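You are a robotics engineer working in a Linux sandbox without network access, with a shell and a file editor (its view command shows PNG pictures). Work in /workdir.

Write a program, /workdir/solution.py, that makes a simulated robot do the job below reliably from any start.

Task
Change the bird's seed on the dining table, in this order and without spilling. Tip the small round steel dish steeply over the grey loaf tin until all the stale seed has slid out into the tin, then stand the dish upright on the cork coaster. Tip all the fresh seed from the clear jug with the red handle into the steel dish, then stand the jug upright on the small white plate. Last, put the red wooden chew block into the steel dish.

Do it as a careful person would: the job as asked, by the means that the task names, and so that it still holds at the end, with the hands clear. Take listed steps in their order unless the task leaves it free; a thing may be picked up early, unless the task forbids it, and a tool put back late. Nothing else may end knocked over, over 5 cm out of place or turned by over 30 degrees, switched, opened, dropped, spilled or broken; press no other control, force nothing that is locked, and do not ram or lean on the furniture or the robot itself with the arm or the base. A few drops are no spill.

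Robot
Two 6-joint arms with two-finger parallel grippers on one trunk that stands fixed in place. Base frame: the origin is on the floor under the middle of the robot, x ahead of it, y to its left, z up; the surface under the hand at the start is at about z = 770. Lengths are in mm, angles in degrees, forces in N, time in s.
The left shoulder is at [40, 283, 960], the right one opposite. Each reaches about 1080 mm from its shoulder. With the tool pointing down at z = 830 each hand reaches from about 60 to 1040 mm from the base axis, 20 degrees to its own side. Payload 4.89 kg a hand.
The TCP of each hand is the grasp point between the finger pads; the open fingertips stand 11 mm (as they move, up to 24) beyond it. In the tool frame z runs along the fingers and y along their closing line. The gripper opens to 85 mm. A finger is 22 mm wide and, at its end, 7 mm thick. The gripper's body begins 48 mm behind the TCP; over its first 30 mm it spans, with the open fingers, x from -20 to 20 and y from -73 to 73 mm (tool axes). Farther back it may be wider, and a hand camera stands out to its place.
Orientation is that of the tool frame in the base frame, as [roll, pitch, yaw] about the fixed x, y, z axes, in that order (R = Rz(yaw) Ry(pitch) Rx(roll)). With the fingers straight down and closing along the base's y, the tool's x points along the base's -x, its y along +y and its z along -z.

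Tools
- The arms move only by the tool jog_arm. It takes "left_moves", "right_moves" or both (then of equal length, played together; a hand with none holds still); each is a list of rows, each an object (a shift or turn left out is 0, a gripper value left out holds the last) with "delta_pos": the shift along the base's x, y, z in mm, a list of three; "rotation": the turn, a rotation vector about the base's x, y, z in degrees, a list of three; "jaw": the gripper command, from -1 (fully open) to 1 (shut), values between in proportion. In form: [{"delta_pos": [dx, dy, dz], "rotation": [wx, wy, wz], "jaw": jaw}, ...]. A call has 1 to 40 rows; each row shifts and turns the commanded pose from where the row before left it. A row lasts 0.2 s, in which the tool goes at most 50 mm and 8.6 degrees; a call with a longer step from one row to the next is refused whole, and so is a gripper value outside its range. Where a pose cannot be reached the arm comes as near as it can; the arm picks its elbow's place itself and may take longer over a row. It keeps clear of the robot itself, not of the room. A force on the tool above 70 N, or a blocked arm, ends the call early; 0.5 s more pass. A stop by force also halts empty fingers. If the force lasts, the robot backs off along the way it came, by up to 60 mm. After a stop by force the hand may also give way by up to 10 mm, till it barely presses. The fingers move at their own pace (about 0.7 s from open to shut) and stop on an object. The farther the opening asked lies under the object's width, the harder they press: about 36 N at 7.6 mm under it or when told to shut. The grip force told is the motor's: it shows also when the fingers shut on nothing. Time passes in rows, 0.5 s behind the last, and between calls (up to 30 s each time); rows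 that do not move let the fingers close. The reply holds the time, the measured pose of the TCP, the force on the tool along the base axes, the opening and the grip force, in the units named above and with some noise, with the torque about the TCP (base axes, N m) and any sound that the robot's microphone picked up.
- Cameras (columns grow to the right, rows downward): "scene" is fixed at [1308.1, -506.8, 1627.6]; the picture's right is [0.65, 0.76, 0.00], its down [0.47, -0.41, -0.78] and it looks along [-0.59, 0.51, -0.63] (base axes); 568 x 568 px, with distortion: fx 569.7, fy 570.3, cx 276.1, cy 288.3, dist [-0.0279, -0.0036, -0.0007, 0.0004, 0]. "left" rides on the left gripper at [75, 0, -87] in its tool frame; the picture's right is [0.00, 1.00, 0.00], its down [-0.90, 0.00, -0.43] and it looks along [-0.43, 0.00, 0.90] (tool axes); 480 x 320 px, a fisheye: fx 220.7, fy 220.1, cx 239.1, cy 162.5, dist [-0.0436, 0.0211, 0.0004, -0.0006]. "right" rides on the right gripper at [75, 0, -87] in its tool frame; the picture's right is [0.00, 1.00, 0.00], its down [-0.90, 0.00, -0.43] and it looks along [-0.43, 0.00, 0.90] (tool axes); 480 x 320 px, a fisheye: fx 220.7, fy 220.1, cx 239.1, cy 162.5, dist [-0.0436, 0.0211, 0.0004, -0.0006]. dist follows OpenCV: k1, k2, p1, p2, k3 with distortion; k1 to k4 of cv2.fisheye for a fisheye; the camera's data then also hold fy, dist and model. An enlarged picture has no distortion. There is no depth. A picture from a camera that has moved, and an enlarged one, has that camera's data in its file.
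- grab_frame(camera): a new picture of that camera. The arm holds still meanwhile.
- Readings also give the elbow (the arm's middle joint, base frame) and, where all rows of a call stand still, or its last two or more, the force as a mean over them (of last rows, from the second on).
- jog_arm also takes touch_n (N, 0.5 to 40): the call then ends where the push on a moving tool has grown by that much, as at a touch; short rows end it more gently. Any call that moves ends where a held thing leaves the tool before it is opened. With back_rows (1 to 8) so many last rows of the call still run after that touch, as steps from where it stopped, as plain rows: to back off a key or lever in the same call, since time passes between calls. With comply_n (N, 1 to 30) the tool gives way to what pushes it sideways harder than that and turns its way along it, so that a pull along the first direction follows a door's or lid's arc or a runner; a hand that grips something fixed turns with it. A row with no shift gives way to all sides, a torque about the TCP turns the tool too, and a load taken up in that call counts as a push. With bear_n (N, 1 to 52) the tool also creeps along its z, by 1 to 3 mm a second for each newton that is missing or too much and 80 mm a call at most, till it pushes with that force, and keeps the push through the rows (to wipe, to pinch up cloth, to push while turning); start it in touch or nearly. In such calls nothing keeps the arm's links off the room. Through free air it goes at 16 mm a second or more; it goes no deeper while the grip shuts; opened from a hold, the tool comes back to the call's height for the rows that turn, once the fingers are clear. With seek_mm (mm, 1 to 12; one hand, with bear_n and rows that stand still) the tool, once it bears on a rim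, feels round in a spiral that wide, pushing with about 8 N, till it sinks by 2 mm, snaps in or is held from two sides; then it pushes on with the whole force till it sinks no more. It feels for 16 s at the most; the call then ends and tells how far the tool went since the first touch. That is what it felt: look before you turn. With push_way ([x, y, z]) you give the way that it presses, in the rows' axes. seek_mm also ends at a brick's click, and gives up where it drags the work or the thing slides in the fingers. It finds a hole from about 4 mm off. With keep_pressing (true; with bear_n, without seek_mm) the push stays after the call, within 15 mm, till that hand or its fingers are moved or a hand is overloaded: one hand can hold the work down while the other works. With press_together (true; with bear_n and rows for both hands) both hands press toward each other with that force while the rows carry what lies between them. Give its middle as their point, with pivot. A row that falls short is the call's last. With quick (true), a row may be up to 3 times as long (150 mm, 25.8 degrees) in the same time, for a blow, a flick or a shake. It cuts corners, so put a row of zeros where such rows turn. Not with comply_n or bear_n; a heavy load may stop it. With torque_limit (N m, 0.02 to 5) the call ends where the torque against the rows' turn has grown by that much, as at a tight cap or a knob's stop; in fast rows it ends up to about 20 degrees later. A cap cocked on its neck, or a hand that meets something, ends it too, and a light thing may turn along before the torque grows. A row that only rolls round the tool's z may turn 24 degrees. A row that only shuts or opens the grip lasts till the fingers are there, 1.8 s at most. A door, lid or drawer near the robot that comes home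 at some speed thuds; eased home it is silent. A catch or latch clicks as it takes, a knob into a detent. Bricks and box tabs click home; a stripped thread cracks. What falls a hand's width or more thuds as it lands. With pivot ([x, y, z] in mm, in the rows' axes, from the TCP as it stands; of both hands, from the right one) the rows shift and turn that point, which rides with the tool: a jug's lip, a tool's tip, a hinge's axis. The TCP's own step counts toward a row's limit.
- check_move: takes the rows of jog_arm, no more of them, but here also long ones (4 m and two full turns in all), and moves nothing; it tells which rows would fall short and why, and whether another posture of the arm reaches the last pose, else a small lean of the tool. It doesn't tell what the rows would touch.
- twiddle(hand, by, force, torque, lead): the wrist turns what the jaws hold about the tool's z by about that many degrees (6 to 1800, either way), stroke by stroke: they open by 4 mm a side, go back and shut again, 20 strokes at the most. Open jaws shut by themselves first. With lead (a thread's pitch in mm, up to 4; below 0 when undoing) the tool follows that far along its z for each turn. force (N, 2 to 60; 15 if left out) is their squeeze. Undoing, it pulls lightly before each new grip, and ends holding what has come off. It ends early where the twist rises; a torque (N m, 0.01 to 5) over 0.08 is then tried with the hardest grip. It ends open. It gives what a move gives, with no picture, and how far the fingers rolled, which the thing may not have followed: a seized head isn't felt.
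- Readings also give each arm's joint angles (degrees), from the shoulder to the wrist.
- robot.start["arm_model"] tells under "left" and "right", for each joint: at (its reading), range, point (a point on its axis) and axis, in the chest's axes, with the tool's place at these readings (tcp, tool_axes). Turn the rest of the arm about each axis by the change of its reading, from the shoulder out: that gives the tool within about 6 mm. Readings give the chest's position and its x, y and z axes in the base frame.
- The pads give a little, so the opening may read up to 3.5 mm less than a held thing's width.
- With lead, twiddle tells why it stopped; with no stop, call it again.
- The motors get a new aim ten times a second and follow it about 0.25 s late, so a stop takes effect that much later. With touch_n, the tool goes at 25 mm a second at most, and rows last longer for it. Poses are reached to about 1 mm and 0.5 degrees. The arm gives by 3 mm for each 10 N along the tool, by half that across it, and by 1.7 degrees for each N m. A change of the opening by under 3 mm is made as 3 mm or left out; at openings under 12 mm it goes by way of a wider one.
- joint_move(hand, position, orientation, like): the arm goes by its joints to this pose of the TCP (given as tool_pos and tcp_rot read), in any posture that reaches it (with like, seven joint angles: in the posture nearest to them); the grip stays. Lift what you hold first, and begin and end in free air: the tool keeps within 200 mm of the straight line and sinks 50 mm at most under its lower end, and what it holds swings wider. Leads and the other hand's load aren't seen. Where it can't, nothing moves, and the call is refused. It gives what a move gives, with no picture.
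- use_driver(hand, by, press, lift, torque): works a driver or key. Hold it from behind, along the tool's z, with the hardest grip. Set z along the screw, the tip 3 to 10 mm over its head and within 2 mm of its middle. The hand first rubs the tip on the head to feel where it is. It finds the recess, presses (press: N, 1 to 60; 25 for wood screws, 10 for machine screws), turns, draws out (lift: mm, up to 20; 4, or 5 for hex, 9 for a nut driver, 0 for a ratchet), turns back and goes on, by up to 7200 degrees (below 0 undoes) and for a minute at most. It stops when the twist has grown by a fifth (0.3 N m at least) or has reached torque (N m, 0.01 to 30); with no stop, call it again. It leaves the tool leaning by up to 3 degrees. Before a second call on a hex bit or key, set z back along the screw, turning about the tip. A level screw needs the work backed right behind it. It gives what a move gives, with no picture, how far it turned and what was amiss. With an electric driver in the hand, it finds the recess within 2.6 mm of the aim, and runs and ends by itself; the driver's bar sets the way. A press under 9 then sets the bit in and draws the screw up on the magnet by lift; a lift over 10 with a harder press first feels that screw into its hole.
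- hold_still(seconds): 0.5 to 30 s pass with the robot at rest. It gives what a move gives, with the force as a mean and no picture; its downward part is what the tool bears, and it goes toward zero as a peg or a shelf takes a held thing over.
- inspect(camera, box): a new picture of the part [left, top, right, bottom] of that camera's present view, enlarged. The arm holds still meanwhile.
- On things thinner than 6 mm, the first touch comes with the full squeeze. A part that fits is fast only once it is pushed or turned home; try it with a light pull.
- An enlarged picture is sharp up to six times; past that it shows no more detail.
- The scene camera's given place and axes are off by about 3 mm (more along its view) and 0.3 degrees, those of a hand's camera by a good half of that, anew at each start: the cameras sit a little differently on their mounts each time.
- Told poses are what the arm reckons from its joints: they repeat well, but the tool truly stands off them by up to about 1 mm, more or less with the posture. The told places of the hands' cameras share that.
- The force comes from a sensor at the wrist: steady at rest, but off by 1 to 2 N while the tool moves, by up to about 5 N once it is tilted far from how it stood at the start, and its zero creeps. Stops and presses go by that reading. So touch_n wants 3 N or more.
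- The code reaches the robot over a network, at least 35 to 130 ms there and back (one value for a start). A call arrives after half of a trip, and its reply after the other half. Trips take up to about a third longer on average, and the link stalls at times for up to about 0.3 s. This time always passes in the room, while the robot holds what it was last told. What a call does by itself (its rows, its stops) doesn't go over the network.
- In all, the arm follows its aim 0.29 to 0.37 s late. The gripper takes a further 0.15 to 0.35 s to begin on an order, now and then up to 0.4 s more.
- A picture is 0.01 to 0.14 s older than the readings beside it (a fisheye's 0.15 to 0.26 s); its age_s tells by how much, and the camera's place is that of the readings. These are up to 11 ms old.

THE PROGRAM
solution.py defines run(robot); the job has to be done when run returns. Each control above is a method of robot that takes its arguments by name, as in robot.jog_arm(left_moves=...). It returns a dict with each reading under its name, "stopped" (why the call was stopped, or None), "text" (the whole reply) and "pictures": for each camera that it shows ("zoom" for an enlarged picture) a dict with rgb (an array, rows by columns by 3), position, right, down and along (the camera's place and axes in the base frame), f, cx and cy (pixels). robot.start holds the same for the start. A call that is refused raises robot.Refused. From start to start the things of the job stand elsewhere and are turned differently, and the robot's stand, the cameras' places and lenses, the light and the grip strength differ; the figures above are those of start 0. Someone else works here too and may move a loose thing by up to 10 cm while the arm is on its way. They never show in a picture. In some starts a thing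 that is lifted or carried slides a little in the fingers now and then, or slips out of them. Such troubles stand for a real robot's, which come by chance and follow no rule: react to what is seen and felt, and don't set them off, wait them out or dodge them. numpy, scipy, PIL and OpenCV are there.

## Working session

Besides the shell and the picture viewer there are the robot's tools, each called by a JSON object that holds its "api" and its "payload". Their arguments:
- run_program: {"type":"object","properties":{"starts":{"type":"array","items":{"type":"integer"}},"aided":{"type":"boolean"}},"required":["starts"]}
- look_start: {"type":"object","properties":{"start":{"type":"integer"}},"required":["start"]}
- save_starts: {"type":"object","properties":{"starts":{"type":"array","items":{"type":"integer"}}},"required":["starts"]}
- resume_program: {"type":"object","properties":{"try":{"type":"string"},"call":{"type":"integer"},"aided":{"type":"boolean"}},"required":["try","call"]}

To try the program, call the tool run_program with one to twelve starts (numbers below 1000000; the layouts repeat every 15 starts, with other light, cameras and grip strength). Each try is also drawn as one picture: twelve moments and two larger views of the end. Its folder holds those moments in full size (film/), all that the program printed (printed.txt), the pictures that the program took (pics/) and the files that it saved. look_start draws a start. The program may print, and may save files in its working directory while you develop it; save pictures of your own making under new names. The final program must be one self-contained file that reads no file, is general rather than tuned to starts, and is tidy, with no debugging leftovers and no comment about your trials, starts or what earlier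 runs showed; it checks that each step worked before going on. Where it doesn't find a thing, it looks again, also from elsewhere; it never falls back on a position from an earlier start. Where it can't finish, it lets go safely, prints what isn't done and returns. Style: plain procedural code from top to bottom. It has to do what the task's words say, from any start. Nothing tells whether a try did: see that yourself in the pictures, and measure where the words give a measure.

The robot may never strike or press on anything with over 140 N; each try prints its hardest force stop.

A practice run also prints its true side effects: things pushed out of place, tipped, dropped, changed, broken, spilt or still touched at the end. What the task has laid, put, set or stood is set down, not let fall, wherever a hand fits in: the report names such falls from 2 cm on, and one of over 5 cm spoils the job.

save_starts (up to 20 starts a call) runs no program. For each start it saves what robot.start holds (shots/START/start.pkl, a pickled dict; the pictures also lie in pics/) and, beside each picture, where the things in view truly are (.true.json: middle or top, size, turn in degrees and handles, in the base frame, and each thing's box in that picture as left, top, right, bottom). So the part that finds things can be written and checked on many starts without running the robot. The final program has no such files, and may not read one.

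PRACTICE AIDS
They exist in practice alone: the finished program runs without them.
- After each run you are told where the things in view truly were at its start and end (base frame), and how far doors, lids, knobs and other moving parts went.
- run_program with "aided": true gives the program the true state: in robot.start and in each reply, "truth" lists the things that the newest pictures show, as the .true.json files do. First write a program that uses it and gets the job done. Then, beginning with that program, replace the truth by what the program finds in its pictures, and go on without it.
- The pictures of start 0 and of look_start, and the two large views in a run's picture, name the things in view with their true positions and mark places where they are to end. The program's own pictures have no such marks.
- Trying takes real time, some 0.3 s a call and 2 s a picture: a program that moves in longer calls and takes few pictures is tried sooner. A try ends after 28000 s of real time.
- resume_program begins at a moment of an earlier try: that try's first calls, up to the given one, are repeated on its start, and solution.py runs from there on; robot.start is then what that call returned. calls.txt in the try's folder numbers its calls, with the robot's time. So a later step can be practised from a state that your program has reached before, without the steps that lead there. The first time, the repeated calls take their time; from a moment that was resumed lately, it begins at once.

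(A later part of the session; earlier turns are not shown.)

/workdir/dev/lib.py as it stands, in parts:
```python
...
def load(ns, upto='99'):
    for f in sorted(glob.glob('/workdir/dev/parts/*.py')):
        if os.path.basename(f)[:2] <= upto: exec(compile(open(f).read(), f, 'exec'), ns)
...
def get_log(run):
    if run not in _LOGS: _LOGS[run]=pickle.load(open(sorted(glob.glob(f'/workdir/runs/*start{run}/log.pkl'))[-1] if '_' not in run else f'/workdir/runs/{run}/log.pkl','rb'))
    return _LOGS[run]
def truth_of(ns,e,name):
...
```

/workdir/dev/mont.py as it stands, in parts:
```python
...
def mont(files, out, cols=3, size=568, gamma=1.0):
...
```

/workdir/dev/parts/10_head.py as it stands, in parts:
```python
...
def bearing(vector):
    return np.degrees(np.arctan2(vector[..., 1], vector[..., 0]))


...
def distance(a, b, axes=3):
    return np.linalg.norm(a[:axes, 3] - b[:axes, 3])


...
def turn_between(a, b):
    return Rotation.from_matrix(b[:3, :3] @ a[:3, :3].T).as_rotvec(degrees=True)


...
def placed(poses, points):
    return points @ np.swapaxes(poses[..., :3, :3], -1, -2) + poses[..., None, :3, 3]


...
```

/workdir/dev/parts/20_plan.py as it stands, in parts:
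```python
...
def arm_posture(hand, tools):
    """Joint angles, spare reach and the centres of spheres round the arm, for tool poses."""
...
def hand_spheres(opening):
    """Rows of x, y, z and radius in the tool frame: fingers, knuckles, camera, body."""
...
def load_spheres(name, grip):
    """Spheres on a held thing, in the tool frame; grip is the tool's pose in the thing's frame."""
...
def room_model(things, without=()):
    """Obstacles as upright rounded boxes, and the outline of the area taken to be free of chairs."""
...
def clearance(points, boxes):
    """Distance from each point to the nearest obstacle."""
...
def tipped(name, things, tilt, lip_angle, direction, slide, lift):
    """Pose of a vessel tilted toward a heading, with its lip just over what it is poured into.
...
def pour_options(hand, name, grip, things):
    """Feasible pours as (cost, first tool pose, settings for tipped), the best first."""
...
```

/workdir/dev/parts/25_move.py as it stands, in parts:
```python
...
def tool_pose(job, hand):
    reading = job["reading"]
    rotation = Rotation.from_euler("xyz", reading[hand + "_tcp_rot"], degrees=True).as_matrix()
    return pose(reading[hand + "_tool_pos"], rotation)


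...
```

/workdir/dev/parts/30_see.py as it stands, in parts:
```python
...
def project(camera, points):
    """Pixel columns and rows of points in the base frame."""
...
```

View /workdir/pics/m.png

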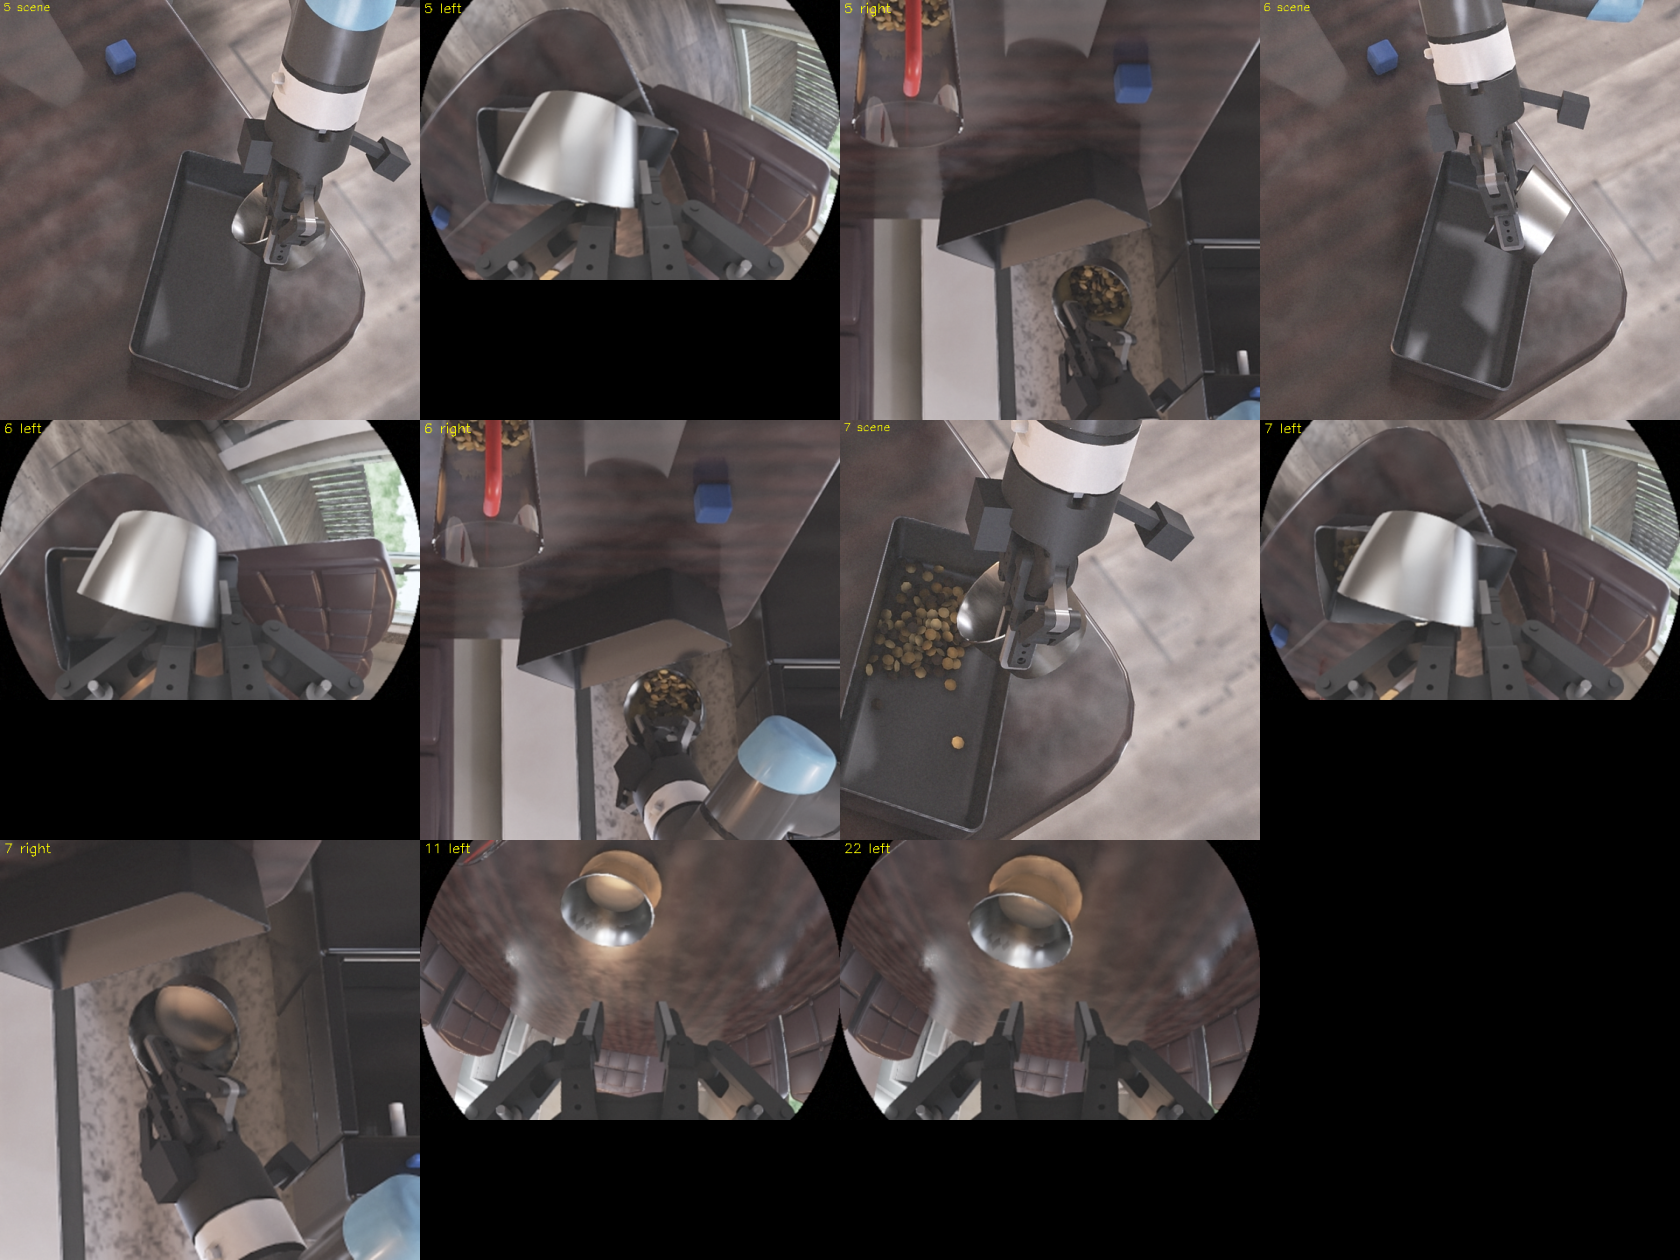

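```bash
cd /workdir && export OMP_NUM_THREADS=1 OPENBLAS_NUM_THREADS=1 && cat > dev/t30.py <<'E'
import sys; sys.path.insert(0,'dev')
from lib import *; from mont import mont
load(globals(),'40')
np.set_printoptions(precision=0,suppress=True,linewidth=200)
L=get_log('019_start112'); ims=[]
for i in (6,18):
    e=L[i]; hand,n,G=e['held']; tool=tool_pose(e,hand); V=tool@np.linalg.inv(G); things=e['things']; true={**things,'tin':truth_of(globals(),e,'tin')}
    S=np.array(list(itertools.product(bearing(L[4]['held'][2][:3,3])+np.arange(-180,180,1.),range(0,360,12),(0,-45,45),(0,))),float)
    P=tipped(n,things,80.,*S.T); k=np.argmin(np.linalg.norm(P[:,:3,3]-V[:3,3],axis=1)+100*np.linalg.norm(P[:,:3,:3]-V[:3,:3],axis=(1,2))); s=S[k]
    print(i,'settings',s,'tin believed',things['tin'][:3,3],bearing(things['tin'][:3,0]).round(1))
    G2=L[i+1]['held'][2]
    for lift in (0,30):
      for tilt in (80,100,115,130):
        T=tipped(n,things,float(tilt),*s[:3],lift)@G2; body=hand_spheres(11); j,reach,arm,radii=arm_posture(hand,T); box=room_model(true,[n])['boxes']
        g=clearance(placed(T,body[:,:3]),box)-body[:,3]; ga=clearance(arm,box)-radii; ld=load_spheres(n,G2); gl=clearance(placed(T,ld[:,:3]),box)
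        other=placed(T,np.array([[-45,0,-100.]]))
        print('  lift',lift,'tilt',tilt,'hand',round(g.min()),g.argmin(),'arm',round(ga.min()),ga.argmin(),'load',round(gl.min()),'back box centre',clearance(other,box),other,'x axis',T[:3,0]*100,'z',T[:3,2]*100)
for i,c in ((7,'scene'),(7,'right'),(3,'scene'),(3,'right'),(19,'scene'),(19,'right')):
    e=L[i]; p=e['pics'][c]; T=tool_pose(e,'left'); body=hand_spheres(e['reading']['left_grip_width'])
    im=cv2.resize((255*(p['rgb'][:,:,::-1]/255.)**.6).astype(np.uint8),None,fx=1,fy=1)
    for C,r in zip(placed(T,body[:,:3]),body[:,3]):
        u,v=project(p,C); cv2.circle(im,(int(u),int(v)),int(r*p['f']/np.linalg.norm(C-p['position'])),(0,255,0),1,cv2.LINE_AA)
    ims.append(im)
mont(ims,'pics/m.png',3,560)
E
python3 dev/t30.py
```

```text
6 settings [-132.  252.  -45.    0.] tin believed [998. 423. 770.] -0.7
  lift 0 tilt 80 hand 65 0 arm 182 10 load 23 back box centre [149.] [[946. 365. 984.]] x axis [-28.  91.  31.] z [ 56.  42. -72.]
  lift 0 tilt 100 hand 58 0 arm 96 10 load 11 back box centre [112.] [[934. 328. 939.]] x axis [-33.  76.  56.] z [ 62.  62. -48.]
  lift 0 tilt 115 hand 48 9 arm 26 10 load 11 back box centre [94.] [[928. 308. 908.]] x axis [-38.  61.  70.] z [ 65.  71. -26.]
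  lift 0 tilt 130 hand 30 9 arm -20 10 load 11 back box centre [79.] [[924. 297. 872.]] x axis [-44.  42.  79.] z [66. 75. -2.]
  lift 30 tilt 80 hand 65 0 arm 182 10 load 23 back box centre [149.] [[946. 365. 984.]] x axis [-28.  91.  31.] z [ 56.  42. -72.]
  lift 30 tilt 100 hand 58 0 arm 96 10 load 11 back box centre [112.] [[934. 328. 939.]] x axis [-33.  76.  56.] z [ 62.  62. -48.]
  lift 30 tilt 115 hand 63 9 arm 41 10 load 26 back box centre [106.] [[928. 308. 923.]] x axis [-38.  61.  70.] z [ 65.  71. -26.]
  lift 30 tilt 130 hand 60 9 arm 10 10 load 41 back box centre [97.] [[924. 297. 902.]] x axis [-44.  42.  79.] z [66. 75. -2.]
18 settings [-144.  252.    0.    0.] tin believed [1001.  423.  770.] -0.3
  lift 0 tilt 80 hand 74 0 arm 143 10 load 22 back box centre [152.] [[978. 368. 987.]] x axis [-37.  91.  19.] z [ 67.  40. -62.]
  lift 0 tilt 100 hand 59 9 arm 72 10 load 10 back box centre [113.] [[966. 330. 942.]] x axis [-40.  81.  43.] z [ 73.  57. -38.]
  lift 0 tilt 115 hand 45 9 arm 12 10 load 10 back box centre [94.] [[959. 309. 910.]] x axis [-44.  68.  59.] z [ 75.  64. -17.]
  lift 0 tilt 130 hand 27 9 arm -33 10 load 10 back box centre [79.] [[956. 298. 873.]] x axis [-49.  52.  70.] z [76. 65.  5.]
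  lift 30 tilt 80 hand 74 0 arm 143 10 load 22 back box centre [152.] [[978. 368. 987.]] x axis [-37.  91.  19.] z [ 67.  40. -62.]
  lift 30 tilt 100 hand 59 9 arm 72 10 load 10 back box centre [113.] [[966. 330. 942.]] x axis [-40.  81.  43.] z [ 73.  57. -38.]
  lift 30 tilt 115 hand 60 9 arm 25 10 load 25 back box centre [106.] [[959. 309. 925.]] x axis [-44.  68.  59.] z [ 75.  64. -17.]
  lift 30 tilt 130 hand 57 9 arm -7 7 load 40 back box centre [97.] [[956. 298. 903.]] x axis [-49.  52.  70.] z [76. 65.  5.]
```

View /workdir/pics/m.png

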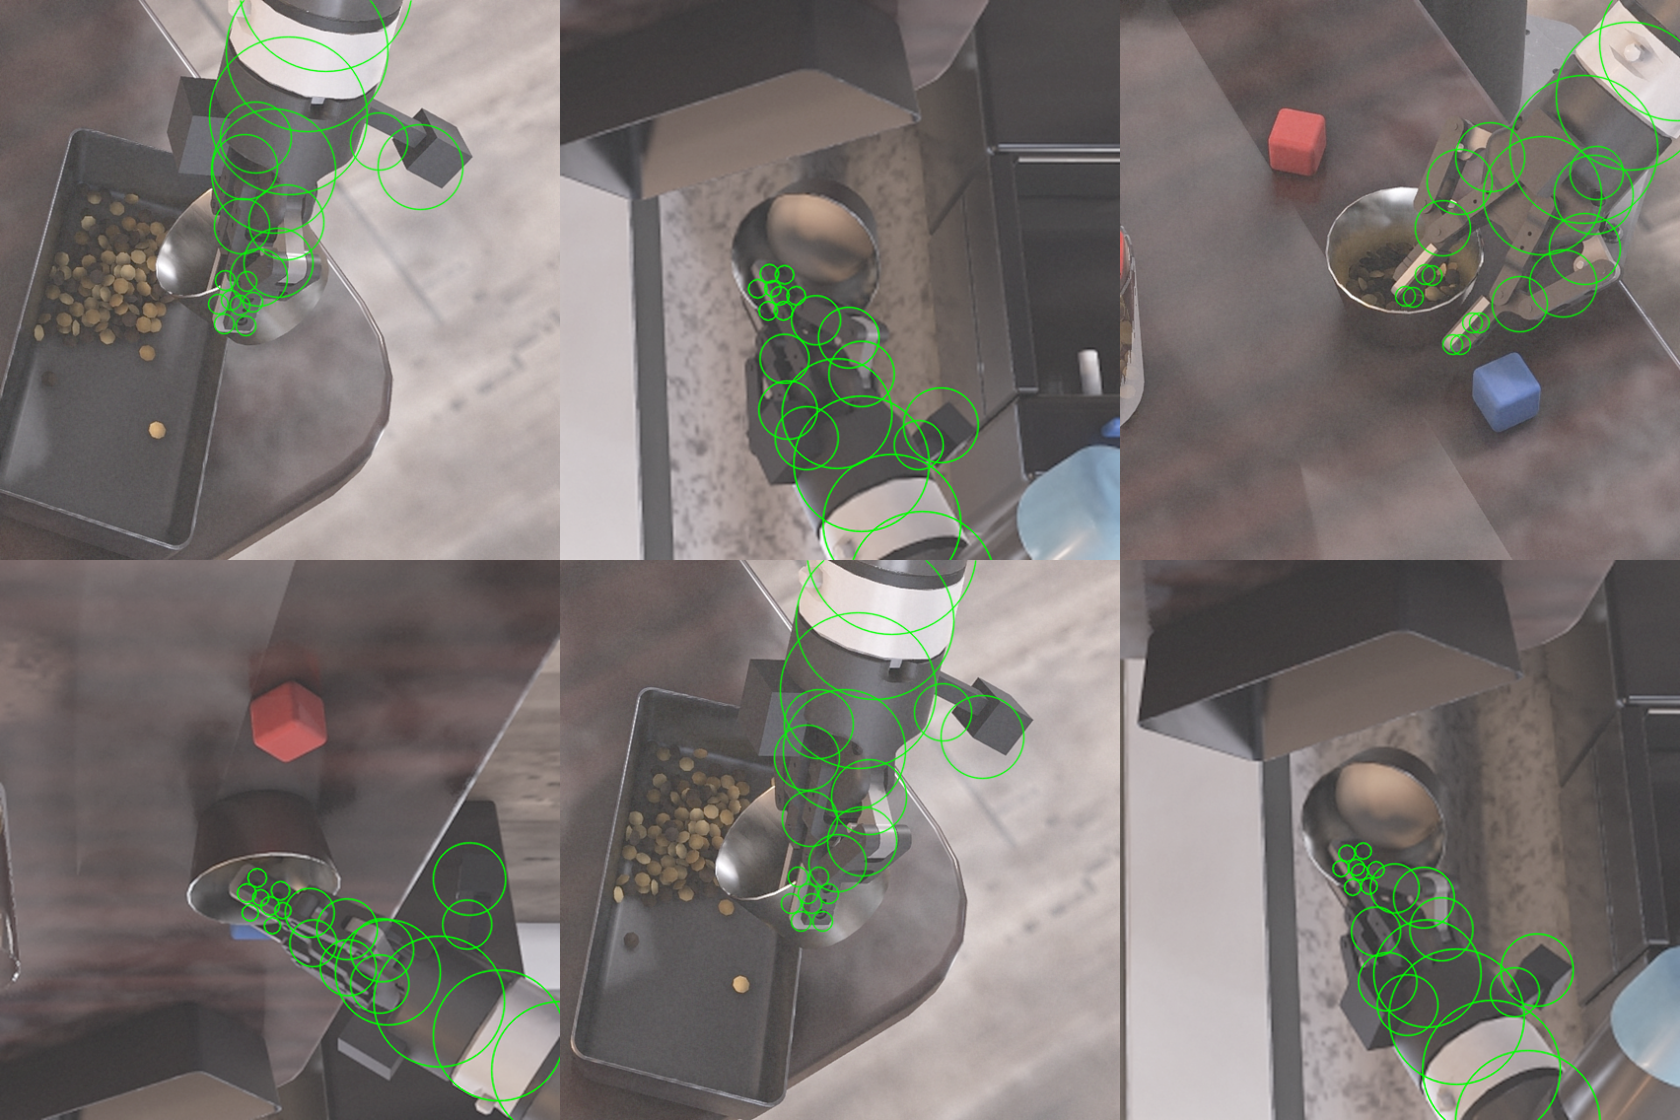

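```bash
cd /workdir && export OMP_NUM_THREADS=1 OPENBLAS_NUM_THREADS=1 && cat > dev/t31.py <<'E'
import sys; sys.path.insert(0,'dev')
from lib import *; from mont import mont
load(globals(),'40')
np.set_printoptions(precision=0,suppress=True,linewidth=200)
L=get_log('019_start112')
for i,s in ((6,(-132,252,-45)),(18,(-144,252,0))):
    e=L[i]; hand,n,G=e['held']; things=e['things']; true={**things,'tin':truth_of(globals(),e,'tin')}
    G0=L[i-1]['held'][2]; print(i,[(round(o[0],2),o[2]) for o in pour_options(hand,n,G0,L[i-1]['things'])[:5]])
    G2=L[i+1]['held'][2]; print(' grip change',distance(G0,G2),turn_between(G0,G2))
    for lift in (30,60):
      for tilt in (100,115,130):
        T=tipped(n,things,float(tilt),*np.float64(s),lift)@G2; j,reach,arm,radii=arm_posture(hand,T); box=room_model(true,[n])['boxes']; names=['table','beam']+[k for k in true if k!=n for _ in range(1+(k=='jug'))]
        g=np.array([clearance(arm,[b])-radii for b in box])
        print('  lift',lift,'tilt',tilt,j,{k:(round(r.min()),int(r.argmin())) for k,r in zip(names,g) if r.min()<70},arm[7],arm[10])
E
python3 dev/t31.py; awk '$2>=192 && $2<=232' runs/019_start112/calls.txt | awk '{printf "%s:%s:%s  ",$1,$2,$4}'; ls runs/019_start112/film
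```

```text
6 [(np.float64(1.68), array([212., 228., -45.,  60.])), (np.float64(1.77), array([212., 216., -45.,  60.])), (np.float64(1.78), array([227., 252., -45.,  60.])), (np.float64(1.86), array([227., 216., -45.,  60.])), (np.float64(2.03), array([212., 228.,   0.,  60.]))]
 grip change 0.0 [0. 0. 0.]
  lift 30 tilt 100 [  62.   59.  173.  129. -103.] {} [772. 425. 954.] [760. 275. 942.]
  lift 30 tilt 115 [  69.   53.  189.  139. -118.] {'table': (70, 10), 'tin': (68, 7), 'blue block': (41, 10)} [789. 386. 900.] [772. 237. 886.]
  lift 30 tilt 130 [  81.   38.  206.  144. -141.] {'table': (10, 10), 'tin': (19, 7), 'blue block': (13, 8)} [821. 359. 841.] [805. 210. 826.]
  lift 60 tilt 100 [  62.   59.  173.  129. -103.] {} [772. 425. 954.] [760. 275. 942.]
  lift 60 tilt 115 [  68.   53.  188.  139. -118.] {'blue block': (56, 10)} [789. 386. 915.] [772. 237. 901.]
  lift 60 tilt 130 [  78.   40.  205.  144. -141.] {'table': (40, 10), 'tin': (28, 7), 'blue block': (35, 10)} [821. 359. 871.] [805. 210. 856.]
18 [(np.float64(1.33), array([216., 228., -45.,  60.])), (np.float64(1.38), array([216., 252.,   0.,  60.])), (np.float64(1.44), array([231., 252., -45.,  60.])), (np.float64(1.46), array([231., 240., -45.,  60.])), (np.float64(1.53), array([216., 216., -45.,  60.]))]
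 grip change 0.0 [ 6. -0. -1.]
  lift 30 tilt 100 [  68.   51.  181.  125. -101.] {} [798. 435. 928.] [791. 285. 914.]
  lift 30 tilt 115 [  76.   43.  195.  132. -117.] {'table': (48, 10), 'tin': (33, 7), 'blue block': (26, 10)} [817. 401. 878.] [806. 251. 864.]
  lift 30 tilt 130 [  87.   26.  207.  135. -137.] {'table': (-3, 10), 'tin': (-7, 7), 'blue block': (22, 10)} [844. 378. 828.] [834. 228. 813.]
  lift 60 tilt 100 [  68.   51.  181.  125. -101.] {} [798. 435. 928.] [791. 285. 914.]
  lift 60 tilt 115 [  74.   43.  194.  132. -117.] {'table': (63, 10), 'tin': (42, 7), 'blue block': (39, 10)} [817. 401. 893.] [806. 251. 879.]
  lift 60 tilt 130 [  84.   28.  206.  135. -137.] {'table': (27, 10), 'tin': (-1, 7), 'blue block': (33, 10)} [844. 378. 858.] [834. 228. 843.]
107:192.2:jog_arm  108:193.3:hold_still  109:194.4:hold_still  110:194.6:inspect  111:194.7:grab_frame  112:194.8:inspect  113:199.4:jog_arm  114:200.5:hold_still  115:201.7:hold_still  116:201.8:inspect  117:201.9:grab_frame  118:202.0:inspect  119:211.4:jog_arm  120:214.6:jog_arm  121:215.7:hold_still  122:218.4:jog_arm  123:220.1:hold_still  124:221.2:hold_still  125:226.4:jog_arm  126:227.5:hold_still  127:228.6:hold_still  128:228.7:inspect  129:228.8:grab_frame  130:229.0:inspect  00_0s.png
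01_42s.png
02_68s.png
03_94s.png
04_117s.png
05_166s.png
06_211s.png
07_259s.png
08_311s.png
09_367s.png
10_410s.png
11_444s.png
```

```bash
cd /workdir && wc -l dev/parts/*.py && cat dev/parts/10_head.py dev/parts/20_plan.py
```

```text
  122 dev/parts/10_head.py
  349 dev/parts/20_plan.py
   75 dev/parts/25_move.py
  318 dev/parts/30_see.py
  209 dev/parts/50_task.py
 1073 total
"""Change the bird's seed: empty the dish into the tin, refill it from the jug, add the chew block.

Lengths are in mm and angles in degrees. A pose is a 4 x 4 matrix in the base frame. A thing's
pose has its origin in the middle of its foot; the jug's x axis points at its handle.
"""
import itertools

import cv2
import numpy as np
from scipy import ndimage
from scipy.spatial import ConvexHull
from scipy.spatial.transform import Rotation

TABLE = 770.0
UP = np.array([0.0, 0.0, 1.0])
SIDE = {"left": 1, "right": -1}
BALL = np.array([way / np.linalg.norm(way) for way in itertools.product((-1, 0, 1), repeat=3) if any(way)])

# Seen from above, a thing is a rectangle (half sides "core") grown by "radius".
# "rim" is the radius and the height of the edge that shows best in a picture.
SHAPES = {
    "plate": dict(core=(0, 0), radius=92, height=22, rim=(92, 19), colour="white", symmetry=0),
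    "coaster": dict(core=(0, 0), radius=48, height=7, rim=(48, 4.5), colour="cork", symmetry=0),
    "jug": dict(core=(0, 0), radius=44, height=120, rim=(43.3, 119), foot=37.5, colour="red", symmetry=360),
    "tin": dict(core=(105, 50), radius=10, height=65, rim=(9, 63), colour="grey", symmetry=180),
    "dish": dict(core=(0, 0), radius=44, height=50, rim=(45.5, 51), foot=36, colour="steel", symmetry=0),
    "red block": dict(core=(12, 12), radius=3, height=30, rim=(2.5, 29), colour="red", symmetry=90),
    "blue block": dict(core=(12, 12), radius=3, height=30, rim=(2.5, 29), colour="blue", symmetry=90),
}
SEARCHED = ((150, -650), (1250, 1050))
# The evidence, summed over the pictures, that it takes to call a thing found.
FOUND = 0.25
# Finger openings to come and to let go with, and the widths that tell of a good new hold.
FINGERS = {
    "dish": dict(come=36, go=36, widths=(5, 16)),
    "jug": dict(come=40, go=40, widths=(5, 16)),
    "red block": dict(come=56, go=40, widths=(24, 36)),
}
HANDLE = np.array([[45, 0, 109.5], [57, 0, 109.5], [69, 0, 109], [77, 0, 101], [77.5, 0, 86],
                   [76.5, 0, 71], [75.5, 0, 56], [74.5, 0, 41], [73, 0, 28], [63, 0, 23.5],
                   [52, 0, 23.5], [41, 0, 23.5]])
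# What each thing ends on, and how high above that thing's foot.
SEATS = {"dish": ("coaster", 7, 14), "jug": ("plate", 6, 25), "red block": ("dish", 12, 30)}

# Tilts of a pour: nothing runs out before "start", everything has run out by "end".
POURS = {
    "dish": dict(into="tin", start=50, runs=80, end=130, before_middle=12, over_rim=10),
    "jug": dict(into="dish", start=75, runs=90, end=127, before_middle=14, over_rim=6),
}
HOVER = 70
LIFT = 30
AWKWARD = 3.0
REGRIP = 0.5
ATTEMPTS = 16
SETBACKS = 5


class Trouble(Exception):
    """A step did not work out."""


# ---------------------------------------------------------------- geometry

def heading(angle):
    a = np.radians(angle)
    return np.stack([np.cos(a), np.sin(a), np.zeros_like(a)], -1)


def bearing(vector):
    return np.degrees(np.arctan2(vector[..., 1], vector[..., 0]))


def wrap(angle):
    return (angle + 180) % 360 - 180


def distance(a, b, axes=3):
    return np.linalg.norm(a[:axes, 3] - b[:axes, 3])


def turn(vector):
    vector = np.asarray(vector, float)
    flat = Rotation.from_rotvec(vector.reshape(-1, 3), degrees=True).as_matrix()
    return flat.reshape(vector.shape + (3,))


def turn_between(a, b):
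    return Rotation.from_matrix(b[:3, :3] @ a[:3, :3].T).as_rotvec(degrees=True)


def pose(position, rotation):
    position = np.asarray(position, float)
    out = np.zeros(np.broadcast_shapes(position.shape[:-1], rotation.shape[:-2]) + (4, 4))
    out[..., :3, :3], out[..., :3, 3], out[..., 3, 3] = rotation, position, 1
    return out


def standing(position, yaw=0.0):
    return pose(position, turn(np.multiply.outer(yaw, UP)))


def shifted(poses, shift):
    return pose(poses[..., :3, 3] + shift, poses[..., :3, :3])


def placed(poses, points):
    return points @ np.swapaxes(poses[..., :3, :3], -1, -2) + poses[..., None, :3, 3]


def ring(radius, height, count):
    return radius * heading(np.arange(count) * 360.0 / count) + height * UP


def tilt_of(thing_pose):
    return np.degrees(np.arccos(np.clip(thing_pose[2, 2], -1, 1)))


def leaning_tool(azimuth, lean):
    """Tool axes for fingers that lean from straight down toward a heading, camera underneath."""
    down = np.diag([-1.0, 1.0, -1.0])
    return turn(azimuth * UP) @ turn([0, -lean, 0]) @ down


# ---------------------------------------------------------------- what the arm can do

def arm_posture(hand, tools):
    """Joint angles, spare reach and the centres of spheres round the arm, for tool poses."""
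    side = SIDE[hand]
    base = np.array([60.0, 420.0 * side, 960.0])
    x, z = tools[..., :3, 0], tools[..., :3, 2]
    wrist = tools[..., :3, 3] - 242 * z
    away = np.maximum(np.linalg.norm((wrist - base)[..., :2], axis=-1), 135)
    swing = bearing(wrist - base) + side * np.degrees(np.arcsin(134 / away))
    ahead, outward = heading(swing), side * heading(swing + 90)
    cos_bend = np.clip(-(z * outward).sum(-1), -0.9999, 0.9999)
    link = side * np.cross(z, outward) / np.sqrt(1 - cos_bend ** 2)[..., None]
    knee = wrist - 100 * link
    u, v = ((knee - base) * ahead).sum(-1), (knee - base)[..., 2]
    span = np.hypot(u, v)
    fold = np.arccos(np.clip((span ** 2 - 425 ** 2 - 392 ** 2) / (2 * 425 * 392), -1, 1))
    dip = np.arctan2(u, v) - np.arctan2(392 * np.sin(fold), 425 + 392 * np.cos(fold))
    pitch = dip + fold - np.arctan2(-link[..., 2], (link * ahead).sum(-1))
    roll = side * np.arctan2((np.cross(link, x) * z).sum(-1), -(link * x).sum(-1))
    joints = np.degrees(np.stack([dip, fold, pitch, np.arccos(cos_bend), roll], -1))
    elbow = base + 425 * (np.sin(dip)[..., None] * ahead + np.cos(dip)[..., None] * UP)
    forearm_end = knee + 127 * outward
    spheres = [base + (elbow - base) * part - 137 * outward for part in (0.6, 1)]
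    spheres += [elbow + (forearm_end - elbow) * part for part in (0, 0.25, 0.5, 0.75, 1)]
    spheres += [knee + 150 * outward, knee + 60 * outward, knee - 15 * outward, knee - 15 * link,
                wrist + 15 * link, wrist - 15 * z]
    radii = np.array([55.0, 62, 65, 48, 45, 45, 46, 46, 46, 46, 46, 46, 46])
    return joints, 817 - span, np.stack(spheres, -2), radii


def hand_spheres(opening):
    """Rows of x, y, z and radius in the tool frame: fingers, knuckles, camera, body."""
    finger, knuckle = opening / 2 + 2, 34 + opening / 4
    tip = 24 - 13 * (opening / 85) ** 2
    rows = [[x, s * finger, tip - back, 6] for s in (-1, 1) for x in (-6, 6) for back in (5, 22)]
    rows += [[0, s * y, z, r] for s in (-1, 1)
             for y, z, r in ((finger + 12, -26, 16), (knuckle, -52, 19), (knuckle - 4, -75, 20))]
    rows += [[76, 0, -90, 24], [50, 0, -104, 16]]
    rows += [[0, 0, z, r] for z, r in ((-80, 34), (-115, 42), (-155, 42), (-195, 44))]
    return np.array(rows, float)


def load_spheres(name, grip):
    """Spheres on a held thing, in the tool frame; grip is the tool's pose in the thing's frame."""
    shape = SHAPES[name]
    if "foot" not in shape:
        points, radii = np.array([[0.0, 0.0, 15.0]]), [21]
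    else:
        levels = np.linspace(0, 1, 2 + shape["height"] // 60)
        points = np.vstack([ring(shape["foot"] + t * (shape["radius"] - shape["foot"]),
                                 t * shape["height"], 12) for t in levels])
        radii = [1] * len(points)
        if name == "jug":
            points, radii = np.vstack([points, HANDLE[::2]]), radii + [8] * len(HANDLE[::2])
    return np.column_stack([placed(np.linalg.inv(grip), points), radii])


def room_model(things, without=()):
    """Obstacles as upright rounded boxes, and the outline of the area taken to be free of chairs."""
    boxes = [(0, 0, 0, 3000, 3000, 0, TABLE), (60, 0, 0, 130, 530, 0, 820)]
    outline = [ring(90, 0, 8) + (60, 420 * side, 0) for side in (-1, 1)]
    for name, where in things.items():
        shape, yaw = SHAPES[name], bearing(where[:3, 0])
        outline.append(ring(shape["radius"] + shape["core"][0], 0, 8) + where[:3, 3])
        if name in without:
            continue
        boxes.append((*where[:2, 3], yaw, *shape["core"], shape["radius"], where[2, 3] + shape["height"]))
        if name == "jug":
            boxes.append((*(where[:3, 3] + 62 * heading(yaw))[:2], yaw, 15, 0, 7, where[2, 3] + 116))
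    return dict(boxes=boxes, outline=ConvexHull(np.vstack(outline)[:, :2]).equations)


def clearance(points, boxes):
    """Distance from each point to the nearest obstacle."""
    px, py, pz = np.moveaxis(points, -1, 0).astype(np.float32, order="C")
    squared = np.inf
    for x, y, yaw, a, b, radius, top in np.float32(boxes):
        c, s, dx, dy = np.cos(np.radians(yaw)), np.sin(np.radians(yaw)), px - x, py - y
        along, across = np.maximum(abs(c * dx + s * dy) - a, 0), np.maximum(abs(c * dy - s * dx) - b, 0)
        beside = np.maximum(np.sqrt(along ** 2 + across ** 2) - radius, 0)
        squared = np.minimum(squared, beside ** 2 + np.maximum(pz - top, 0) ** 2)
    return np.sqrt(squared)


def least_gap(centres, radii, others, other_radii):
    """The narrowest gap between two sets of spheres along each path."""
    squared = sum((centres[..., :, None, i] - others[..., None, :, i]) ** 2 for i in range(3))
    return (np.sqrt(squared.min(-3)) - radii[:, None] - other_radii).min((-1, -2))


def worry(value, limit, ample):
    """0 where a value is ample, rising to 1 at its limit, and infinite past that."""
    part = np.maximum((ample - value) / (ample - limit), 0)
    return np.where(part > 1, np.inf, part ** 2)


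def path_cost(hand, paths, room, opening, load=None, load_gap=(8, 30)):
    """How near each path (an array of tool poses) comes to the arm's limits and to the room."""
    joints, reach, arm, radii = arm_posture(hand, paths)
    dip, fold, pitch, bend, roll = np.moveaxis(joints, -1, 0)
    cost = (2 * worry(reach.min(-1), 6, 60) + worry(abs(bend - 90).max(-1), 76, 45)
            + worry(abs(roll).max(-1), 168, 140) + worry(fold.max(-1), 158, 140)
            + worry(pitch.max(-1), 262, 230) + worry(pitch.min(-1), -55, -20)
            + worry(dip.min(-1), -46, -34))
    cost[abs(np.diff(joints, axis=-2)).max((-1, -2), initial=0) > 100] = np.inf
    ok = np.isfinite(cost)
    if not ok.any():
        return cost
    paths, arm = paths[ok], arm[ok]
    body = hand_spheres(opening)
    centres = placed(paths, body[:, :3])
    extra = worry((clearance(arm, room["boxes"]) - radii).min((-1, -2)), 10, 50)
    extra += worry((clearance(centres, room["boxes"]) - body[:, 3]).min((-1, -2)), 3, 25)
    if load is not None:
        gaps = clearance(placed(paths, load[:, :3]), room["boxes"]) - load[:, 3]
        extra += worry(gaps.min((-1, -2)), *load_gap)
    extra += worry(least_gap(centres[..., 8:-2, :], body[8:-2, 3], arm[..., 2:8, :], radii[2:8]), 25, 60)
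    parts, sizes = np.concatenate([arm, centres], -2), np.concatenate([radii, body[:, 3]])
    resting = arm_posture(hand, lookouts(hand)[0])[2][:3] * (1, -1, 1)
    extra += worry(least_gap(parts, sizes, resting, radii[:3]), 20, 70)
    shoulders = [(60, 420 * side, 0, 0, 0, 205, 1040) for side in (-1, 1)]
    extra += worry((clearance(parts[..., 6:, :], shoulders) - sizes[6:]).min((-1, -2)), 0, 30)
    outside = (parts[..., :2] @ room["outline"][:, :2].T + room["outline"][:, 2]).max(-1) + sizes
    extra += 1.5 * worry(np.where(parts[..., 2] - sizes < 1120, outside, 0).max((-1, -2)), 260, 20)
    cost[ok] += extra
    return cost


def best_route(hand, start, goal, room, opening, load=None):
    """Cost and poses of a way up, over and down, as low as what stands in between allows."""
    change = goal[:3, :3] @ start[:3, :3].T
    _, _, qz, qw = Rotation.from_matrix(change).as_quat()
    twist = wrap(2 * np.degrees(np.arctan2(qz, qw)))
    swing = Rotation.from_matrix(turn(-twist * UP) @ change).as_rotvec(degrees=True)
    t = np.linspace(0, 1, 21)[:, None]
    line = start[:3, 3] + t * (goal[:3, 3] - start[:3, 3])
    inward = heading(bearing(np.array([60, 420 * SIDE[hand], 0]) - line[10]))
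    climb = goal[2, 3] - start[2, 3]
    paces = [t] if load is None else [t, t ** 3 if climb > 0 else 1 - (1 - t) ** 3]
    routes, effort = [], []
    for yaw, pace in itertools.product((twist, twist - np.copysign(360, twist)), paces):
        rotations = turn(t * yaw * UP) @ turn(pace * swing) @ start[:3, :3]
        for rise, bow in itertools.product((0, 30, 70, 130, 220), (0, 70, -70, 150, -150, -260)):
            way = line + bow * np.sin(np.pi * t) * inward
            way[:, 2] = np.maximum(start[2, 3] + pace[:, 0] * climb, line[:, 2].min() + rise)
            routes.append(pose(way, rotations))
            aside = abs(bow) * (1 if load is None else 3)
            effort.append((abs(yaw) + rise + aside + 2 * (way[:, 2].mean() - line[:, 2].min())) / 600)
    costs = path_cost(hand, np.array(routes)[:, 1:], room, opening, load) + effort
    return costs.min(), np.concatenate([start[None], routes[costs.argmin()], goal[None]])


def lowered(hand, route, room, load):
    """The route of a held thing, sunk toward the table wherever nothing stands in the way."""
    drops = np.arange(0, 220, 10.0)
    tried = shifted(route[:, None], -np.outer(drops, UP)).reshape(-1, 1, 4, 4)
    costs = path_cost(hand, tried, room, 10, load, (24, 30)).reshape(len(route), -1)
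    harmless = np.logical_and.accumulate(costs < np.minimum.accumulate(costs, axis=1) + 0.1, axis=1)[:, 1:]
    harmless[[0, -1]] = False
    heights = ndimage.maximum_filter1d(route[:, 2, 3] - drops[harmless.sum(1)], 3)
    heights = np.minimum(np.maximum.accumulate(heights), np.maximum.accumulate(heights[::-1])[::-1])
    return shifted(route, np.outer(np.minimum(heights - route[:, 2, 3], 0), UP))


def lookouts(hand):
    """Poses high over the table for the hand's camera; the first, far back, is where the hand rests."""
    side = SIDE[hand]
    return [pose([x, y * side, z], leaning_tool(azimuth * side, lean)) for x, y, z, azimuth, lean
            in ((330, 480, 1260, -45, 40), (480, 260, 1220, 0, 10), (700, 260, 1150, 30, 15))]


def rim_pinch(name, where, side, lean, depth):
    """Tool pose in a vessel's frame: one finger inside the wall, leaning along the rim."""
    shape = SHAPES[name]
    taper = np.arctan2(shape["radius"] - shape["foot"], shape["height"])
    wall = np.cos(taper) * UP + np.sin(taper) * heading(where)
    along = side * heading(where + 90)
    sin, cos = np.sin(np.radians(lean)), np.cos(np.radians(lean))
    z, x = sin * along - cos * wall, -sin * wall - cos * along
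    middle = (shape["radius"] - 4) * heading(where) + shape["height"] * UP
    tcp = middle - (depth - 24 * cos - 11 * sin) * wall - 4 * along
    return pose(tcp, np.column_stack([x, np.cross(z, x), z]))


def grips_for(name):
    """Tool poses in a thing's frame, each with a cost for how little it is to be trusted."""
    if name == "red block":
        return [(pose([0, 0, 29], leaning_tool(0, lean)), 0) for lean in (0, 20, 35)]
    if name == "dish":
        return [(rim_pinch(name, 0, side, lean, 31), 0) for side in (-1, 1) for lean in (35, 45, 52)]
    by_handle = [(pose([76, 0, 100], leaning_tool(180, lean)), 0) for lean in (30, 45, 60, 70)]
    from_above = [(pose([70, 0, 106], leaning_tool(azimuth, 0)), 0.3) for azimuth in (0, 180)]
    by_rim = [(rim_pinch(name, where, side, 35, 36), 3) for where in (90, 180, 270) for side in (-1, 1)]
    return by_handle + from_above + by_rim


def tipped(name, things, tilt, lip_angle, direction, slide, lift):
    """Pose of a vessel tilted toward a heading, with its lip just over what it is poured into.

    slide moves the lip along the target; lift raises it toward the end, to make room for the arm.
    """
    shape, pour = SHAPES[name], POURS[name]
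    target = things[pour["into"]]
    tilt, lip_angle, direction, slide, lift = np.broadcast_arrays(tilt, lip_angle, direction, slide, lift)
    rotation = (turn(heading(direction + 90) * tilt[..., None])
                @ turn(np.multiply.outer(direction - lip_angle, UP)))
    lip = shape["radius"] * heading(lip_angle) + shape["height"] * UP
    rise = (SHAPES[pour["into"]]["height"] + pour["over_rim"]
            + 50 * np.maximum(np.cos(np.radians(tilt - 5)), 0)
            + lift * np.clip((tilt - 100) / (pour["end"] - 100), 0, 1))
    spot = (target[:3, 3] + slide[..., None] * target[:3, 0] + rise[..., None] * UP
            - pour["before_middle"] * heading(direction))
    return pose(spot - np.einsum("...ij,...j->...i", rotation, lip), rotation)


def pour_options(hand, name, grip, things):
    """Feasible pours as (cost, first tool pose, settings for tipped), the best first."""
    pour = POURS[name]
    held_at = bearing(grip[:3, 3])
    lips = [lip for lip in held_at + np.arange(90, 271, 15) if name == "dish" or abs(wrap(lip)) >= 75]
    slides, lifts = ((0, -45, 45), (0, 30, 60)) if pour["into"] == "tin" else ((0,), (0,))
    settings = np.array(list(itertools.product(lips, range(0, 360, 12), slides, lifts)), float)
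    lip, _, slide, lift = settings.T
    paths = tipped(name, things, np.linspace(pour["start"], pour["end"], 5), *settings.T[..., None]) @ grip
    costs = path_cost(hand, paths, room_model(things, [name]), 10, load_spheres(name, grip), (2, 4))
    costs += abs(slide) / 300 + lift / 100 + worry(abs(wrap(lip - held_at)), 60, 120)
    return [(costs[i], paths[i, 0], settings[i]) for i in np.argsort(costs)[:8] if np.isfinite(costs[i])]


def access_cost(hand, name, grip, things, places):
    """Cost of coming straight down to a grip on a thing that stands at each of these poses."""
    tools = places @ grip
    paths = np.stack([shifted(tools, HOVER * UP), tools], 1)
    without = [name, "dish"] if name == "red block" and places[0, 2, 3] > TABLE + 10 else [name]
    return path_cost(hand, paths, room_model(things, without), FINGERS[name]["come"])


def place_options(hand, name, grip, things, places):
    """Feasible ways to set a held thing down, as (cost, tool pose above, the thing's pose)."""
    costs = access_cost(hand, name, grip, things, places)
    return [(costs[i], shifted(places[i] @ grip, HOVER * UP), places[i])
            for i in np.argsort(costs)[:8] if np.isfinite(costs[i])]


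def final_places(name, things):
    seat, rise, _ = SEATS[name]
    return standing(things[seat][:3, 3] + rise * UP, np.arange(0, 360, 12.0))


def with_route(hand, name, grip, things, start, options):
    """The option that is cheapest together with the way to it: (cost, route, option)."""
    room = room_model(things, [name])
    best = (np.inf, None, None)
    for option in options:
        if option[0] < best[0]:
            cost, route = best_route(hand, start, option[1], room, 10, load_spheres(name, grip))
            if cost + option[0] < best[0]:
                best = (cost + option[0], route, option)
    return best


def like_poses(name, where):
    """The poses in which a thing fills the same space."""
    return where @ standing([0, 0, 0], np.arange(0.0, 360, SHAPES[name]["symmetry"] or 15))


def grip_plans(name, things, places, pour):
    """Each hand and grip that can do the pour (if any) and the setting down, with their options."""
    plans = []
    for hand, (grip, doubt) in itertools.product(SIDE, grips_for(name)):
        stages = [place_options(hand, name, grip, things, places)]
        if pour and stages[0]:
            stages.insert(0, pour_options(hand, name, grip, things))
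        if all(stages):
            plans.append((doubt, hand, grip, stages))
    return plans


def best_pick(name, things, plans):
    """The cheapest of the plans from where the thing stands: (cost, hand, grip, the thing's pose)."""
    poses, ranked = like_poses(name, things[name]), []
    for doubt, hand, grip, stages in plans:
        later = sum(options[0][0] for options in stages)
        for cost, where in zip(doubt + access_cost(hand, name, grip, things, poses), poses):
            ranked.append((cost + later, cost, hand, grip, stages, where))
    best = (np.inf, None, None, None)
    for least, cost, hand, grip, stages, where in sorted(ranked, key=lambda entry: entry[0])[:20]:
        if least + 0.6 >= best[0]:
            break
        cost += best_route(hand, lookouts(hand)[0], shifted(where @ grip, HOVER * UP), room_model(things),
                           FINGERS[name]["come"])[0]
        start = shifted(where @ grip, LIFT * UP)
        for options in stages:
            more, _, option = with_route(hand, name, grip, things, start, options)
            cost += more
            if option is None:
                break
            start = option[1]
        if cost < best[0]:
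            best = (cost, hand, grip, where)
    return best


def free_places(name, things):
    """Poses on the table, between the things that stand on it and well clear of them."""
    middles = np.array([where[:2, 3] for where in things.values()])
    hull = ConvexHull(middles).equations
    grid = np.array(list(itertools.product(*map(np.arange, middles.min(0), middles.max(0), (60, 60)))))
    spots = np.vstack([things[name][:2, 3], grid[(grid @ hull[:, :2].T + hull[:, 2]).max(1) < 0]])
    places = np.concatenate([standing([*spot, TABLE], np.arange(0, 360, 30.0)) for spot in spots])
    outline = ring(SHAPES[name]["radius"], 0, 12)
    if name == "jug":
        outline = np.vstack([outline, [84, 0, 0]])
    gaps = clearance(placed(places, outline), room_model(things, [name])["boxes"][1:])
    return places[gaps.min(1) > 30]


def plan_carry(name, things, pour):
    """How to take a thing on: (hand, grip, the thing's pose, whether to pour, a stop or None).

    Where one grip serves badly for all of it, the thing makes a stop on the table for a new grip.
    """
    finals = final_places(name, things)
    least, *best = *best_pick(name, things, grip_plans(name, things, finals, pour)), pour, None
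    for now, later in sorted({(False, pour), (pour, False)}):
        if least < AWKWARD:
            break
        stops, here = free_places(name, things), like_poses(name, things[name])
        firsts, seconds = grip_plans(name, things, stops, now), grip_plans(name, things, finals, later)
        if not firsts or not seconds:
            continue
        there = np.min([doubt + access_cost(hand, name, grip, things, stops)
                        + access_cost(hand, name, grip, things, here).min() + now * stages[0][0][0]
                        for doubt, hand, grip, stages in firsts], 0)
        onward = np.min([doubt + access_cost(hand, name, grip, things, stops)
                         + sum(options[0][0] for options in stages)
                         for doubt, hand, grip, stages in seconds], 0)
        for stop in stops[np.argsort(there + onward)[:5]]:
            plans = [(doubt, hand, grip, stages[:-1] + [place_options(hand, name, grip, things, stop[None])])
                     for doubt, hand, grip, stages in firsts]
            cost, *pick = best_pick(name, things, [plan for plan in plans if plan[3][-1]])
            cost += REGRIP + best_pick(name, {**things, name: stop}, seconds)[0]
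            if cost < least:
                least, best = cost, [*pick, now, stop]
    if not np.isfinite(least):
        raise Trouble(f"neither hand can do what is needed with the {name}")
    return best
```

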